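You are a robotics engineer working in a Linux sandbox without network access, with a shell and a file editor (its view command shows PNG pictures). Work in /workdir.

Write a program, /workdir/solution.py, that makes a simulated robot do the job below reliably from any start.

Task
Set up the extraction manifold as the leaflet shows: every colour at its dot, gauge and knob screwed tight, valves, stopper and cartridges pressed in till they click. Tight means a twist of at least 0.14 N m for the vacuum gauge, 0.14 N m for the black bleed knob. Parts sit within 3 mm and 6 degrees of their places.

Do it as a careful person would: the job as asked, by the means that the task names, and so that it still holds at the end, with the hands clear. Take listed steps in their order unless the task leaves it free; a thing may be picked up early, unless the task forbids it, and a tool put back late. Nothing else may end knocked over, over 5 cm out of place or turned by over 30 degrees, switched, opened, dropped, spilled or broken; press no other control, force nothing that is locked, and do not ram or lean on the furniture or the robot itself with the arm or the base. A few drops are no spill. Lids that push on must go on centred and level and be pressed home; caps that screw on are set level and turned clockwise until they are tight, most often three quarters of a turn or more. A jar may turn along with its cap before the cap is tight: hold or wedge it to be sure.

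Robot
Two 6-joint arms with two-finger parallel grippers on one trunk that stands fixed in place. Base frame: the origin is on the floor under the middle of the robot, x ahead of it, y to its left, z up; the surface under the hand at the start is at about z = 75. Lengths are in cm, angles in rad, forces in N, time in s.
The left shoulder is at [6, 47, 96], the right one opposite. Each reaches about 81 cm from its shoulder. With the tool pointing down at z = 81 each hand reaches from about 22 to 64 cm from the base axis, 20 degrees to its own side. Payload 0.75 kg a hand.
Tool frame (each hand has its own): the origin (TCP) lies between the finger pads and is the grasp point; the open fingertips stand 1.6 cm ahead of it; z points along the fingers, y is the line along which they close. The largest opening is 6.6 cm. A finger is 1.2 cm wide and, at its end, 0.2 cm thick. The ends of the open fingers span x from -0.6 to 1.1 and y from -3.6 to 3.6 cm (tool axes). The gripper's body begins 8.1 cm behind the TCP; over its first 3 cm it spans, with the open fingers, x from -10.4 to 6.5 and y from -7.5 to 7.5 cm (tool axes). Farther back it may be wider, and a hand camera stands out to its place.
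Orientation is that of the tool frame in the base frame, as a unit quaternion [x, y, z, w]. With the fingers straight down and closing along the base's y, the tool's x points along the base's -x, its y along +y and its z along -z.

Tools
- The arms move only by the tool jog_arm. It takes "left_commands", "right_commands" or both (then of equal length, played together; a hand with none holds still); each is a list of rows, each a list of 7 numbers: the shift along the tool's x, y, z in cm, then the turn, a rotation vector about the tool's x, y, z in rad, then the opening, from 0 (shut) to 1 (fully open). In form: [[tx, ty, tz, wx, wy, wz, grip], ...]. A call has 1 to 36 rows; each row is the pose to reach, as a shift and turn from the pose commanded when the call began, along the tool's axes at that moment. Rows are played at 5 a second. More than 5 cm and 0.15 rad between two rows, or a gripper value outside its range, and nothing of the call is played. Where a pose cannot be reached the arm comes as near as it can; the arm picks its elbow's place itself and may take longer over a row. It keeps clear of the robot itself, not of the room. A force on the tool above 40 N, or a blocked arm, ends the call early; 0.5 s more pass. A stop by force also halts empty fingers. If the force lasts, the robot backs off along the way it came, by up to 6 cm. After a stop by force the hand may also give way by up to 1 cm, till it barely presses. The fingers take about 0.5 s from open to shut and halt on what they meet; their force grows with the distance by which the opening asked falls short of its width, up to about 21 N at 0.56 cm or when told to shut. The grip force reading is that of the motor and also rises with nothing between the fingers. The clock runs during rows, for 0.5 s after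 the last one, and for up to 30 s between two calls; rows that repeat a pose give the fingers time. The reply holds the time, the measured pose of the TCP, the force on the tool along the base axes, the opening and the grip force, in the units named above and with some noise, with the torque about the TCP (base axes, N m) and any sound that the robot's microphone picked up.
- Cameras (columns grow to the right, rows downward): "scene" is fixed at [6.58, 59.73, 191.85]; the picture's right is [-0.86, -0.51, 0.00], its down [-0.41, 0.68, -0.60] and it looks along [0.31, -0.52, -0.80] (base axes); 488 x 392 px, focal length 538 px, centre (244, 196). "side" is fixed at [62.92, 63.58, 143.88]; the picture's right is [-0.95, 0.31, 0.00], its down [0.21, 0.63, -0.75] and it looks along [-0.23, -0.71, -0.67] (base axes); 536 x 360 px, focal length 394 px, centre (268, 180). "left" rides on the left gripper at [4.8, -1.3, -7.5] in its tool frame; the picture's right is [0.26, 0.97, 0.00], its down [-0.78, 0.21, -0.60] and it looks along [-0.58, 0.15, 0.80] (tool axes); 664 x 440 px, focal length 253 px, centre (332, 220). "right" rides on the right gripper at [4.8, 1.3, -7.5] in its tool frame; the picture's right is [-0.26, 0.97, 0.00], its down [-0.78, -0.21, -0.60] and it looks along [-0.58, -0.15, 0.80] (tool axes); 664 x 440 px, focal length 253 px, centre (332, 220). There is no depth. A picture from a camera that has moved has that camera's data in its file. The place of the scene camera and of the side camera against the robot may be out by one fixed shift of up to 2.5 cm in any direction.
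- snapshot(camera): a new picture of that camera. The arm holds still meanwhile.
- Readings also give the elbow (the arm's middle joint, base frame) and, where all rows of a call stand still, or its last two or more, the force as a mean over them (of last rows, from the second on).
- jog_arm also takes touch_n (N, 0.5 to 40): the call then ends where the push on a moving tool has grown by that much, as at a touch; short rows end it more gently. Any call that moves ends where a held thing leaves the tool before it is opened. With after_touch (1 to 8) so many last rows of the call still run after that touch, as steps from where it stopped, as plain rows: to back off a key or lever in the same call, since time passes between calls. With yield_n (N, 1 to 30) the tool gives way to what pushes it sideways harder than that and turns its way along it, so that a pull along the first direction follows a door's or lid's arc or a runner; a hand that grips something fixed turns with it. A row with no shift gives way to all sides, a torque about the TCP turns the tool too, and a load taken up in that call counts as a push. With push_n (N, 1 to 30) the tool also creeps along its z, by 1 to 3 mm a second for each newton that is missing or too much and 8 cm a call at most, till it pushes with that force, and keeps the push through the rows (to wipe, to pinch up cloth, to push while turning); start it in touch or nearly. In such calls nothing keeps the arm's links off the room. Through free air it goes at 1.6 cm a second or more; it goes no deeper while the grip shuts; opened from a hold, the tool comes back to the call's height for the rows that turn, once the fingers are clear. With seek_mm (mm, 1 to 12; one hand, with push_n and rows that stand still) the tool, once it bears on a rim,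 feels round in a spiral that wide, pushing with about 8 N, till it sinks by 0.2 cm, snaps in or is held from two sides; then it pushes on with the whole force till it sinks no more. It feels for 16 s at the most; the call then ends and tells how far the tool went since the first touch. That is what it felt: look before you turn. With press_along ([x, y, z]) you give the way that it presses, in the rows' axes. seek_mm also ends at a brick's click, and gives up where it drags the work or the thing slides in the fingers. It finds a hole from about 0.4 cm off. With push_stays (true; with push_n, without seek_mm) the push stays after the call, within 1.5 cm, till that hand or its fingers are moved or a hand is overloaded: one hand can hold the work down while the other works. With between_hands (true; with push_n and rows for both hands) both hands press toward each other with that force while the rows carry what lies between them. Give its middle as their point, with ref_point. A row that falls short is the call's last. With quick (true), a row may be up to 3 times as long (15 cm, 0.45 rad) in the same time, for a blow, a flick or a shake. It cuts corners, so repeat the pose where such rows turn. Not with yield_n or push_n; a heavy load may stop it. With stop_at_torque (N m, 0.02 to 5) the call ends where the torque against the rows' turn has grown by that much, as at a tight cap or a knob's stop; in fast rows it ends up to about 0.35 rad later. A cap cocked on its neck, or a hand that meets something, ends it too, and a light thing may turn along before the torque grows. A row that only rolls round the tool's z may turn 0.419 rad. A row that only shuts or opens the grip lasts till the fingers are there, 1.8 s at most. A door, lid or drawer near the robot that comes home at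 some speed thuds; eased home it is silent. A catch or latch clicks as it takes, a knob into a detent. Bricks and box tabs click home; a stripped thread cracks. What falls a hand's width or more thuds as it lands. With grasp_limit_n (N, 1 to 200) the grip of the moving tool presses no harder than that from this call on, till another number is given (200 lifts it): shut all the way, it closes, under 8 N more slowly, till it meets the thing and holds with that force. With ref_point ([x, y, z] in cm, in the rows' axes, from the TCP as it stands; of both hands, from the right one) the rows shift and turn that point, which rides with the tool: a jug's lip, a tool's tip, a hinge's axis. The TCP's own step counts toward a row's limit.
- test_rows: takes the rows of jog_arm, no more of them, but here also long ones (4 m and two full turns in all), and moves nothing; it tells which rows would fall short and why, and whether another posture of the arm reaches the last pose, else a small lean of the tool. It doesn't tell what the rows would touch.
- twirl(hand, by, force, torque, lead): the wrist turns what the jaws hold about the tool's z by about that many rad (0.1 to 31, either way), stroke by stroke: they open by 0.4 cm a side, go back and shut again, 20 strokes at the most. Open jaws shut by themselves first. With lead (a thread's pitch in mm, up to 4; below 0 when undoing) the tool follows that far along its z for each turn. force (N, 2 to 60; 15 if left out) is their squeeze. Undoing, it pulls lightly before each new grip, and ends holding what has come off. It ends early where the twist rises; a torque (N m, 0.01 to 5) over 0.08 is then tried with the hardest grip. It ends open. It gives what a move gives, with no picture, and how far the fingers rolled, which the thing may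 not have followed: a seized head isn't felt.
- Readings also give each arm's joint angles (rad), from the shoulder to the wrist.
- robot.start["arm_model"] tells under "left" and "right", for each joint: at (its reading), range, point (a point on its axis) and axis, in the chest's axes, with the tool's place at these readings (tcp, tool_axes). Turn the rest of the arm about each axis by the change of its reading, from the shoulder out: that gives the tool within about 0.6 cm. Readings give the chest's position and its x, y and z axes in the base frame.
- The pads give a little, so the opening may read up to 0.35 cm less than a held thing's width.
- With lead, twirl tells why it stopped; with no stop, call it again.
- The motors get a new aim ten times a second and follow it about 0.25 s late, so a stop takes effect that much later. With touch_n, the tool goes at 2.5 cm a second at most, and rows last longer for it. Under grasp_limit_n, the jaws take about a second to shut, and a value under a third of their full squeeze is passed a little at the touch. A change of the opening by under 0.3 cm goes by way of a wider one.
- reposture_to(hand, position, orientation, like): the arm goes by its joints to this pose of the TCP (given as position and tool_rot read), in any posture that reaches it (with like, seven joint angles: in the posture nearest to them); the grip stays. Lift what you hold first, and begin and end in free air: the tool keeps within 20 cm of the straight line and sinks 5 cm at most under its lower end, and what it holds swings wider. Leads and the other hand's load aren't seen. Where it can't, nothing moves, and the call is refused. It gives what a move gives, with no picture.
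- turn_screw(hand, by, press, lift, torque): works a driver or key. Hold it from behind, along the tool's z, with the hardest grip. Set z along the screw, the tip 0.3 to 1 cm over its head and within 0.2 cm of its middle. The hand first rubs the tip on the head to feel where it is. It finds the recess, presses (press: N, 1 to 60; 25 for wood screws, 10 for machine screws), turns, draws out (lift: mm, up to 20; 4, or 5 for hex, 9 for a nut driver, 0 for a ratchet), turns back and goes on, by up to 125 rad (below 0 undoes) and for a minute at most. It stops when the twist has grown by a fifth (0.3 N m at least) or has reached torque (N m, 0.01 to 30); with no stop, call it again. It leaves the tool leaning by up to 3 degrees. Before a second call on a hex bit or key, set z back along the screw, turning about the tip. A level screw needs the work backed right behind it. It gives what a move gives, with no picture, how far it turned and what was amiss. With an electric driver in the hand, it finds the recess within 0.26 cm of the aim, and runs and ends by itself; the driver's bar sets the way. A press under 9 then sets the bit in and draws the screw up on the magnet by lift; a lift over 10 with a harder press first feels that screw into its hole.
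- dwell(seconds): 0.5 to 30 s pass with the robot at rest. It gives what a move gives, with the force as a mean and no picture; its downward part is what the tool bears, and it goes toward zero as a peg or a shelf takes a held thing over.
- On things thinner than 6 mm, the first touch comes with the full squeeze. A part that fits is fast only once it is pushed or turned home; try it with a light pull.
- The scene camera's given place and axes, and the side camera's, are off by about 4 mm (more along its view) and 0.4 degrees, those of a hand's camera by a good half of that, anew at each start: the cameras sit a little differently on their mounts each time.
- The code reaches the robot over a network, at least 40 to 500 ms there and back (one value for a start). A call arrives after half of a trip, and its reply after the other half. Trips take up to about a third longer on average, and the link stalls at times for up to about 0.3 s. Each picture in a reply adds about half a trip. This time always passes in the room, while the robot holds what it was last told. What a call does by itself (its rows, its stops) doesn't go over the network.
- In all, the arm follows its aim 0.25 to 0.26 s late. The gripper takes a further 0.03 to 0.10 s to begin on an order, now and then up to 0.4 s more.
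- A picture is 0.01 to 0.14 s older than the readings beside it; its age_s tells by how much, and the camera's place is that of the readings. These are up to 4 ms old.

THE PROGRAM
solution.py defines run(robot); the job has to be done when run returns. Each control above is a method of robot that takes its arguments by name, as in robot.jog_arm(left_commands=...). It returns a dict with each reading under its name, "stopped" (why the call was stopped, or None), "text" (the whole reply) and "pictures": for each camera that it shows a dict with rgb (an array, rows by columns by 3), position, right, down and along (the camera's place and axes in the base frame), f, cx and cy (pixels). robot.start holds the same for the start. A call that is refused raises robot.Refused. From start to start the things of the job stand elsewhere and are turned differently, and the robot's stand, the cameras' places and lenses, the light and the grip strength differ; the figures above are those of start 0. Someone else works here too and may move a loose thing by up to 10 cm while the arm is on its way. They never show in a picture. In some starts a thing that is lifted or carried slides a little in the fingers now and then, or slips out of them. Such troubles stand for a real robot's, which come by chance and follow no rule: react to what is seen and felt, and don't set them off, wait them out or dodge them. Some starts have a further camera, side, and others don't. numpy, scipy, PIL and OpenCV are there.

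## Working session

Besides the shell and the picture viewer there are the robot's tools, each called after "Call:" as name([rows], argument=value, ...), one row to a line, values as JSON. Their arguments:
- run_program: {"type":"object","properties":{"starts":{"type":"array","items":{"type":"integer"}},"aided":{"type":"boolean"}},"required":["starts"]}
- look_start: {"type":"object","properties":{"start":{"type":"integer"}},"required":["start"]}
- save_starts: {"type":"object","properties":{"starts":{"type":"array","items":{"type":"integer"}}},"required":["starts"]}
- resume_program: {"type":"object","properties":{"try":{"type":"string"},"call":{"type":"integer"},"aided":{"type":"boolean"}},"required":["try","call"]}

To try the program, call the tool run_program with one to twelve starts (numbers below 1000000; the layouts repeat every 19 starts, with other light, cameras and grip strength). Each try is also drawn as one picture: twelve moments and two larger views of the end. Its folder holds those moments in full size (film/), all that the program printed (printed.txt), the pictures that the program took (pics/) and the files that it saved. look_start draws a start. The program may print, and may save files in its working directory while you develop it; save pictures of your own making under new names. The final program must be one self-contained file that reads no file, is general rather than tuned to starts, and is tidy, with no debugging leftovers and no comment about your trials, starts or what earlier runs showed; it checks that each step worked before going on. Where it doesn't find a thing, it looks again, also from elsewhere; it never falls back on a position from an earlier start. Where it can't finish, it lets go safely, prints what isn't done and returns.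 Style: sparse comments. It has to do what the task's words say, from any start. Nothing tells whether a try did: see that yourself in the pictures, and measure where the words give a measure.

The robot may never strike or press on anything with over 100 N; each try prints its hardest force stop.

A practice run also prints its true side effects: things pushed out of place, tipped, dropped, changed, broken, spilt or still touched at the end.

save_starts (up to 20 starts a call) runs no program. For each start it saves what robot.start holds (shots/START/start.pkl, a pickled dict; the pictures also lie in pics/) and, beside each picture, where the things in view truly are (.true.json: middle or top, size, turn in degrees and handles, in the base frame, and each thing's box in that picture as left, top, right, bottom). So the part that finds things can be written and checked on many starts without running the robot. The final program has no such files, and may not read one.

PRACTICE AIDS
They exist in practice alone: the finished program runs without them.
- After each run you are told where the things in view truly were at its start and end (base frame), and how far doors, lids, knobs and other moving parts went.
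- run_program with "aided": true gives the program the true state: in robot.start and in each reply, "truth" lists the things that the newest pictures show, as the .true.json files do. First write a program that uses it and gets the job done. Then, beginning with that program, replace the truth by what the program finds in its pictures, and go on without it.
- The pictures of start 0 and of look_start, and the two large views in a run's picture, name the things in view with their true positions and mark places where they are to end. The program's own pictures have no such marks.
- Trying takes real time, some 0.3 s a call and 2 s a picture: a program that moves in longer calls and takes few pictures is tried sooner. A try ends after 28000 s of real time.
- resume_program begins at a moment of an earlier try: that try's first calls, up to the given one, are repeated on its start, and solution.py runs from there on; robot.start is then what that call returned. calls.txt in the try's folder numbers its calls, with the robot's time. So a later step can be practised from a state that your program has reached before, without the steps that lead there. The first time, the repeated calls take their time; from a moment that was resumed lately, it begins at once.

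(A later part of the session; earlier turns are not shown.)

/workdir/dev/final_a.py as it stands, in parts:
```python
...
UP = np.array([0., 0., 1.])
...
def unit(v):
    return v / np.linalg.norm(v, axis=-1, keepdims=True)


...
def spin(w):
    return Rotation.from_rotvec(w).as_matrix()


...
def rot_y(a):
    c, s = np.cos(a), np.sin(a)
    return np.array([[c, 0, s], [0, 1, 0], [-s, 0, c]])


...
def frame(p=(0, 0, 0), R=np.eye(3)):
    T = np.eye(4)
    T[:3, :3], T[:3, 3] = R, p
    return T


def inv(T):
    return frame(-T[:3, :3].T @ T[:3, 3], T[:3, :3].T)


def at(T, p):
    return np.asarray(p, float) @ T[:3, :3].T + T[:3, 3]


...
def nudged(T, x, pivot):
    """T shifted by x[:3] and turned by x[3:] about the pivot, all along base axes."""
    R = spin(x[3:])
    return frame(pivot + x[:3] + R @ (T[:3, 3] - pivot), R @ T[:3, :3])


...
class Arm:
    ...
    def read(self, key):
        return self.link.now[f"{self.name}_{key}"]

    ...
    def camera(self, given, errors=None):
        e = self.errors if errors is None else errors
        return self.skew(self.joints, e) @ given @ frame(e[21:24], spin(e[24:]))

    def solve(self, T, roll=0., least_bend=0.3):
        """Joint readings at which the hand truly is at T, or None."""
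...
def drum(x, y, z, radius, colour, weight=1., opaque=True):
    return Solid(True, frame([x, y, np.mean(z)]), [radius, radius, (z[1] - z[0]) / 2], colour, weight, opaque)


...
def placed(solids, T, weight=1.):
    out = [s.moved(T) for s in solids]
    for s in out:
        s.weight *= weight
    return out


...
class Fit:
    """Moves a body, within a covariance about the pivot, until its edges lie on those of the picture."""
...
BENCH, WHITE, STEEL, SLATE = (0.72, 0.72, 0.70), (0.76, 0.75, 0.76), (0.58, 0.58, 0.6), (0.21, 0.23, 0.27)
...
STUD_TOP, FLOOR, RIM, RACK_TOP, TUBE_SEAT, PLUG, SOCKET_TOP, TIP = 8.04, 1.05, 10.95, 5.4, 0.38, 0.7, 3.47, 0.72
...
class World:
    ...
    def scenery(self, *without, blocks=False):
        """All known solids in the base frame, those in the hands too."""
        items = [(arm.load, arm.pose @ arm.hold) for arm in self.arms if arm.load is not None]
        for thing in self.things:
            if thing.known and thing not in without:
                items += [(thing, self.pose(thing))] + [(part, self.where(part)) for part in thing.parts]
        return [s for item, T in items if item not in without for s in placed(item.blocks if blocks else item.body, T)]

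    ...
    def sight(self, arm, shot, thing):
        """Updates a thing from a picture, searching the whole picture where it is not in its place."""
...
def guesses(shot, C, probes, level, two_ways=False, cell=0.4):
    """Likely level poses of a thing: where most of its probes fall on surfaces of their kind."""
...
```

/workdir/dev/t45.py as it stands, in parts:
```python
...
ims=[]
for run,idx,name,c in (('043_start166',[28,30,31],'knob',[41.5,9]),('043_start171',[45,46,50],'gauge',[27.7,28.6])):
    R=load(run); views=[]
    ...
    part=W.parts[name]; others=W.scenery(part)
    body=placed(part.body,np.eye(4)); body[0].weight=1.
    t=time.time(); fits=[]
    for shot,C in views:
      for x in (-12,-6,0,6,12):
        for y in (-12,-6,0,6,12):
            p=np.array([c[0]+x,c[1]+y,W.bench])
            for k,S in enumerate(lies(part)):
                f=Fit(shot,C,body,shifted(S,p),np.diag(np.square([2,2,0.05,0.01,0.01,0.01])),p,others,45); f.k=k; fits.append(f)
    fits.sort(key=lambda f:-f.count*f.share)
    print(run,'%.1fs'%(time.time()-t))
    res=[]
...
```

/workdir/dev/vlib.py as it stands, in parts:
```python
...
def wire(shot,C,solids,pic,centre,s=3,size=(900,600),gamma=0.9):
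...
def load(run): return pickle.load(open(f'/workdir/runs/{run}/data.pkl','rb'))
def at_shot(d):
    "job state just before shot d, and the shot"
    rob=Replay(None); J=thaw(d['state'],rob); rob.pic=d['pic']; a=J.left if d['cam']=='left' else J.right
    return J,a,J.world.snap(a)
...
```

View /workdir/tmp/m.png

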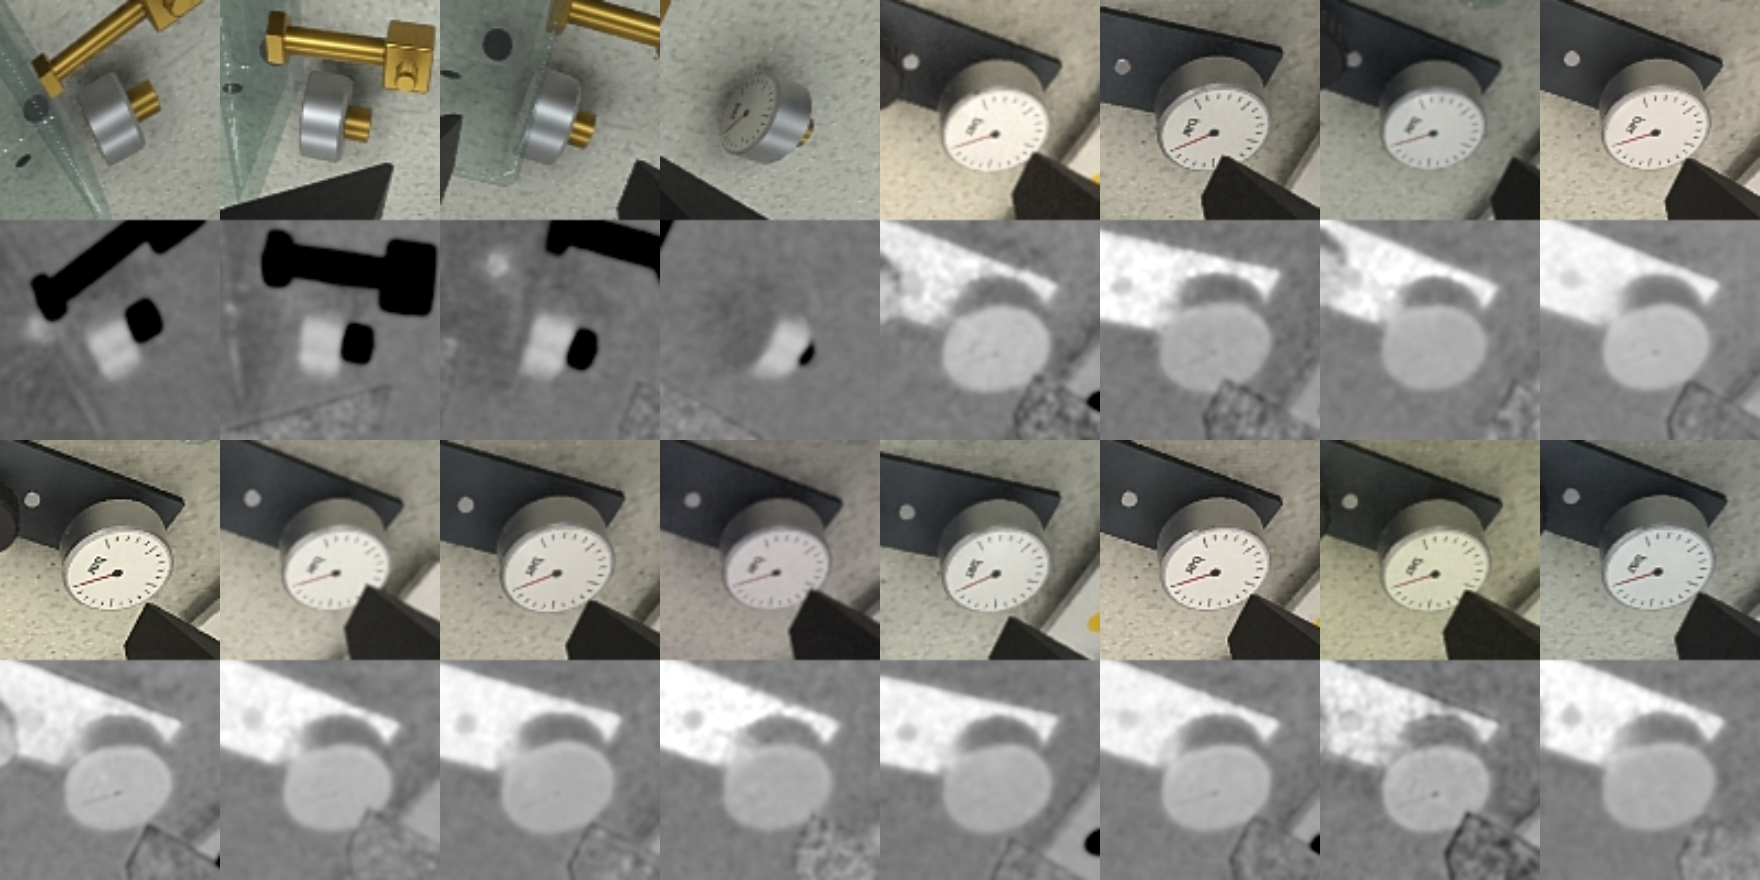

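```bash
cd /workdir/dev; python - <<'E'
s=open('t45.py').read()
s=s.replace("""    body=placed(part.body,np.eye(4)); body[0].weight=1.
""","""    body=placed(part.body,np.eye(4)); body[0].weight=1.
    if name=='gauge':
        body=[drum(0,0,(0,1.47),0.7,(0.35,)*3),drum(0,0,(1.47,3.25),2.08,(0.92,)*3)]
        def hue(shot):
            out=copy.copy(shot); rgb=cv2.GaussianBlur(shot.rgb,(0,0),0.7)/np.array(BENCH,np.float32)
            cool=(rgb[...,2]-rgb[...,1])/(rgb.mean(2)+0.05)
            out.rgb=np.repeat((0.72+np.clip(3*cool,0,0.25)+np.clip(0.6*cool,-0.45,0))[...,None],3,2)
            return out
        views=[(hue(s),C) for s,C in views]
""").replace("(('043_start166',[28,30,31],'knob',[41.5,9]),","(('043_start171',[52,52,52],'gauge',[27.7,28.6]),")
open('t45.py','w').write(s)
E
python t45.py
```

```text
043_start171 19.0s
25.3s
   6 15 14 31 0.45 [0.45, 0.45, 0.45] [33.04 24.4  77.08] [-0.01 -1.    0.03]
   7 15 14 31 0.45 [0.45, 0.45, 0.45] [33.04 24.4  77.08] [-0.01 -1.    0.03]
   8 15 14 31 0.45 [0.45, 0.45, 0.45] [33.04 24.4  77.08] [-0.01 -1.    0.03]
   3 15 14 31 0.45 [0.45, 0.45, 0.45] [33.05 24.4  77.07] [-0.02 -1.    0.03]
   4 15 14 31 0.45 [0.45, 0.45, 0.45] [33.05 24.4  77.07] [-0.02 -1.    0.03]
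   5 15 14 31 0.45 [0.45, 0.45, 0.45] [33.05 24.4  77.07] [-0.02 -1.    0.03]
   0 15 14 31 0.44 [0.44, 0.44, 0.44] [33.05 24.4  77.08] [-0.02 -1.    0.03]
   1 15 14 31 0.44 [0.44, 0.44, 0.44] [33.05 24.4  77.08] [-0.02 -1.    0.03]
   2 15 14 31 0.44 [0.44, 0.44, 0.44] [33.05 24.4  77.08] [-0.02 -1.    0.03]
   12 7 10 31 0.32 [0.32, 0.32, 0.32] [33.   23.92 77.13] [0. 1. 0.]
   13 7 10 31 0.32 [0.32, 0.32, 0.32] [33.   23.92 77.13] [0. 1. 0.]
   14 7 10 31 0.32 [0.32, 0.32, 0.32] [33.   23.92 77.13] [0. 1. 0.]
   9 7 10 31 0.32 [0.32, 0.32, 0.32] [33.01 23.91 77.13] [-0.  1. -0.]
   10 7 10 31 0.32 [0.32, 0.32, 0.32] [33.01 23.91 77.13] [-0.  1. -0.]
043_start171 22.9s
28.7s
   1 15 29 48 0.6 [0.54, 0.64, 0.61] [33.41 24.21 77.13] [-0.15 -0.98  0.09]
   21 15 28 49 0.58 [0.56, 0.59, 0.59] [33.49 24.22 77.16] [-0.11 -0.99  0.09]
   0 15 27 47 0.59 [0.57, 0.63, 0.56] [33.34 24.2  77.25] [-0.15 -0.98  0.1 ]
   6 15 27 47 0.58 [0.57, 0.63, 0.54] [33.34 24.2  77.26] [-0.15 -0.98  0.1 ]
   15 15 26 46 0.57 [0.56, 0.62, 0.52] [33.34 24.2  77.26] [-0.15 -0.98  0.1 ]
   33 15 25 45 0.56 [0.56, 0.59, 0.52] [33.3  24.21 77.14] [-0.15 -0.98  0.09]
   28 13 12 32 0.38 [0.33, 0.34, 0.45] [32.69 24.47 77.19] [-0.49 -0.87 -0.06]
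   17 7 11 30 0.36 [0.35, 0.41, 0.31] [32.64 23.94 77.23] [ 0.13  0.99 -0.04]
   8 7 6 21 0.29 [0.28, 0.48, 0.12] [34.45 23.81 77.21] [ 0.02  1.   -0.04]
   4 2 5 16 0.34 [0.47, 0.0, 0.18] [35.06 25.57 77.2 ] [ 0.86 -0.08  0.51]
   16 11 5 13 0.41 [0.41, 0.0, 0.0] [17.55 18.54 77.15] [-1.    0.01 -0.03]
   5 3 5 12 0.42 [0.42, 0.0, 0.0] [17.04 16.83 77.17] [ 1.   -0.01  0.04]
   9 3 5 12 0.41 [0.41, 0.0, 0.0] [17.04 17.   77.2 ] [ 1.   -0.02  0.04]
   2 7 5 20 0.24 [0.25, 0.45, 0.04] [33.43 27.17 77.16] [0.01 1.   0.02]
```

View /workdir/tmp/m.png

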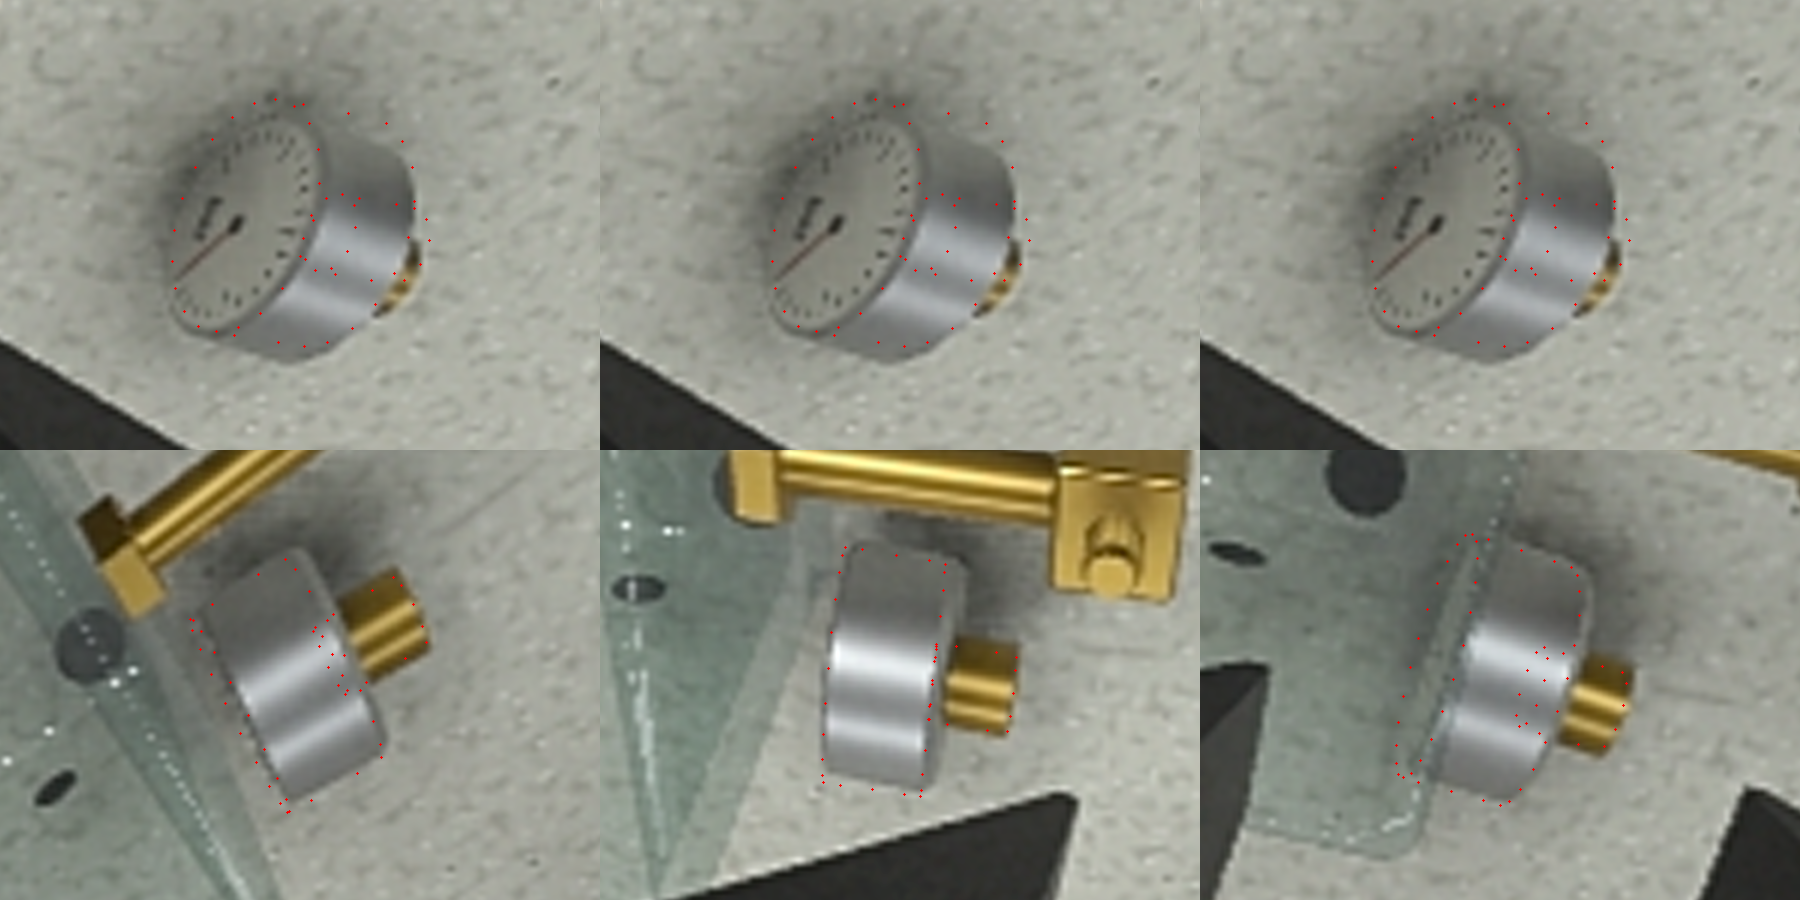

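```bash
cd /workdir/dev; cat > t47.py <<'E'
from vlib import *
import time
def joint_fit(views, body, T, middle, spread, others):
    covariance = np.diag(np.square(spread))
    for scale in (1, 0.25, 0.02):
        pivot = at(T, middle)
        fits = [Fit(shot, C, body, T, scale * covariance, pivot, others) for shot, C in views]
        good = [fit for fit in fits if fit.share > 0.35]
        if not good: break
        T = nudged(T, np.linalg.solve(sum(f.information for f in good) + np.linalg.inv(covariance), sum(f.pull for f in good)), pivot)
    count, expected = sum(f.count for f in fits), sum(f.expected for f in fits)
    return T, count, count / (expected + 1e-6), [round(f.share,2) for f in fits]
ims=[]
for run,idx,c in (('043_start162',[67,68,69],[26.4,-1.8]),('043_start171',[63,64,65],[26.6,-1.5]),('038_start154',[96,97,98],[24.7,-1.4])):
    R=load(run); views=[]
    for i in idx:
        J,a,shot=at_shot(R['shots'][i]); W=J.world; W.sight(a,shot,W.chamber); views.append((shot,a.camera(shot.T)))
    thing=W.rack; others=W.scenery(thing); body=thing.body; middle=np.mean([p[:3] for p in thing.probes],0)
    t=time.time(); fits=[]; n=0
    for shot,C in views:
        for height,pitch in itertools.product((0,3.7,7.3,RIM),(-0.5,-0.25,0,0.25,0.5)):
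            if not -2<height-10*abs(pitch) or height+10*abs(pitch)>RIM+3: continue
            S=frame(height*UP,rot_y(pitch))
            for G in guesses(shot,C,[(*at(S,p[:3]),*p[3:]) for p in thing.probes],W.bench)[:3]:
                if np.linalg.norm(G[:2,3]-c)>15: continue
                for roll in (-0.5,0,0.5):
                    T=G@S@frame(middle,spin([roll,0,0]))@frame(-middle); p=at(T,middle); ray=unit(p-C[:3,3])
                    cov=np.diag(np.square([.3,.3,.3,.1,.1,.04])); cov[:3,:3]+=np.outer(ray,ray); cov[3:,3:]+=0.02*np.outer(T[:3,0],T[:3,0])
                    f=Fit(shot,C,body,T,cov,p,others); f.k=(height,pitch,roll); fits.append(f)
    fits.sort(key=lambda f:-f.count*f.share)
    print(run,'%.1fs'%(time.time()-t),len(fits))
    res=[]
    for n,f in enumerate(fits[:16]):
        r=joint_fit(views,body,f.T,middle,[.6,.6,.6,.06,.06,.06],others); res.append((r[1]*r[2],n,f.k,r,f))
    res.sort(key=lambda r:-r[0]); print('%.1fs'%(time.time()-t))
    for s,n,k,r,f in res[:8]: print('  ',n,k,round(f.share,2),round(f.count),'|',round(s),round(r[1]),round(r[2],2),r[3],at(r[0],[0,0,4.3]),r[0][:3,2])
    T=res[0][3][0]
    for i,(shot,C) in zip(idx,views): ims.append(wire(shot,C,placed(body,T),R['shots'][i]['pic'],at(T,[0,0,2]),2,(600,450)))
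cv2.imwrite('../tmp/m.png',np.vstack([np.hstack(ims[:3]),np.hstack(ims[3:6]),np.hstack(ims[6:])])[...,::-1])
E
python t47.py
```

```text
043_start162 8.8s 90
16.0s
   2 (7.3, -0.25, 0) 0.96 102 | 252 267 0.95 [0.95, 0.92, 0.95] [26.11 -1.34 85.11] [-0.06 -0.52  0.85]
   3 (3.7, -0.25, 0) 0.96 101 | 252 267 0.95 [0.95, 0.92, 0.95] [26.11 -1.34 85.11] [-0.06 -0.52  0.85]
   5 (7.3, -0.5, 0) 0.94 100 | 252 267 0.95 [0.95, 0.92, 0.95] [26.11 -1.34 85.11] [-0.07 -0.52  0.85]
   4 (3.7, -0.5, 0) 0.95 100 | 252 267 0.94 [0.95, 0.92, 0.95] [26.11 -1.34 85.11] [-0.07 -0.52  0.85]
   0 (3.7, -0.5, 0) 0.96 109 | 252 267 0.94 [0.95, 0.92, 0.95] [26.11 -1.34 85.11] [-0.07 -0.52  0.85]
   1 (7.3, -0.5, 0) 0.96 108 | 250 266 0.94 [0.95, 0.9, 0.95] [26.12 -1.34 85.11] [-0.07 -0.52  0.85]
   10 (3.7, -0.25, -0.5) 0.88 93 | 250 266 0.94 [0.96, 0.9, 0.95] [26.12 -1.34 85.11] [-0.07 -0.52  0.85]
   7 (3.7, -0.5, -0.5) 0.92 99 | 249 266 0.94 [0.96, 0.89, 0.95] [26.12 -1.34 85.11] [-0.07 -0.52  0.85]
043_start171 2.9s 9
5.7s
   1 (3.7, 0.5, 0) 0.64 44 | 90 119 0.76 [0.87, 0.6, 0.8] [26.71 -2.61 85.14] [0.04 0.51 0.86]
   0 (3.7, 0.5, -0.5) 0.65 45 | 83 114 0.72 [0.8, 0.56, 0.78] [26.7  -2.6  85.13] [0.03 0.51 0.86]
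   2 (3.7, 0.25, -0.5) 0.32 21 | 24 62 0.39 [0.37, 0.15, 0.51] [26.52 -1.39 83.36] [-0.11  0.47  0.87]
   5 (3.7, 0.25, 0) 0.26 15 | 10 37 0.28 [0.25, 0.25, 0.32] [26.52  0.59 82.36] [0.15 0.27 0.95]
   3 (3.7, -0.5, 0) 0.31 16 | 9 40 0.22 [0.22, 0.16, 0.28] [27.24  2.95 81.83] [-0.34 -0.4   0.85]
   6 (3.7, 0.5, 0.5) 0.3 13 | 6 24 0.25 [0.3, 0.1, 0.33] [26.13 -0.12 83.3 ] [0.56 0.32 0.76]
   4 (3.7, -0.5, -0.5) 0.3 16 | 5 32 0.17 [0.11, 0.17, 0.27] [27.7   2.71 81.56] [-0.48 -0.18  0.86]
   7 (3.7, -0.5, 0.5) 0.23 10 | 5 30 0.18 [0.12, 0.19, 0.27] [26.65  2.75 82.69] [ 0.07 -0.69  0.72]
038_start154 4.3s 30
10.0s
   7 (3.7, 0, 0) 0.53 48 | 76 117 0.65 [0.64, 0.66, 0.0] [26.59 -1.68 79.87] [ 0.11 -0.06  0.99]
   5 (0, 0, 0) 0.6 55 | 74 116 0.64 [0.64, 0.64, 0.0] [26.61 -1.61 79.86] [-0.02 -0.05  1.  ]
   3 (0, 0, 0) 0.62 57 | 74 117 0.63 [0.64, 0.62, 0.0] [26.6  -1.71 79.93] [-0.02 -0.02  1.  ]
   1 (0, 0, -0.5) 0.64 56 | 74 113 0.65 [0.64, 0.66, 0.0] [26.58 -1.52 79.67] [ 0.1  -0.08  0.99]
   9 (3.7, 0, -0.5) 0.47 41 | 71 113 0.63 [0.62, 0.65, 0.0] [26.52 -1.71 79.92] [ 0.15 -0.06  0.99]
   4 (0, 0, 0.5) 0.63 54 | 71 112 0.64 [0.62, 0.65, 0.0] [26.86 -1.66 80.25] [-0.16 -0.06  0.98]
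   2 (0, 0, -0.5) 0.63 56 | 71 111 0.63 [0.63, 0.64, 0.0] [26.59 -1.52 79.68] [ 0.1  -0.07  0.99]
   6 (3.7, 0, 0) 0.56 52 | 69 113 0.61 [0.61, 0.61, 0.0] [26.59 -1.73 80.03] [-0.03 -0.02  1.  ]
```

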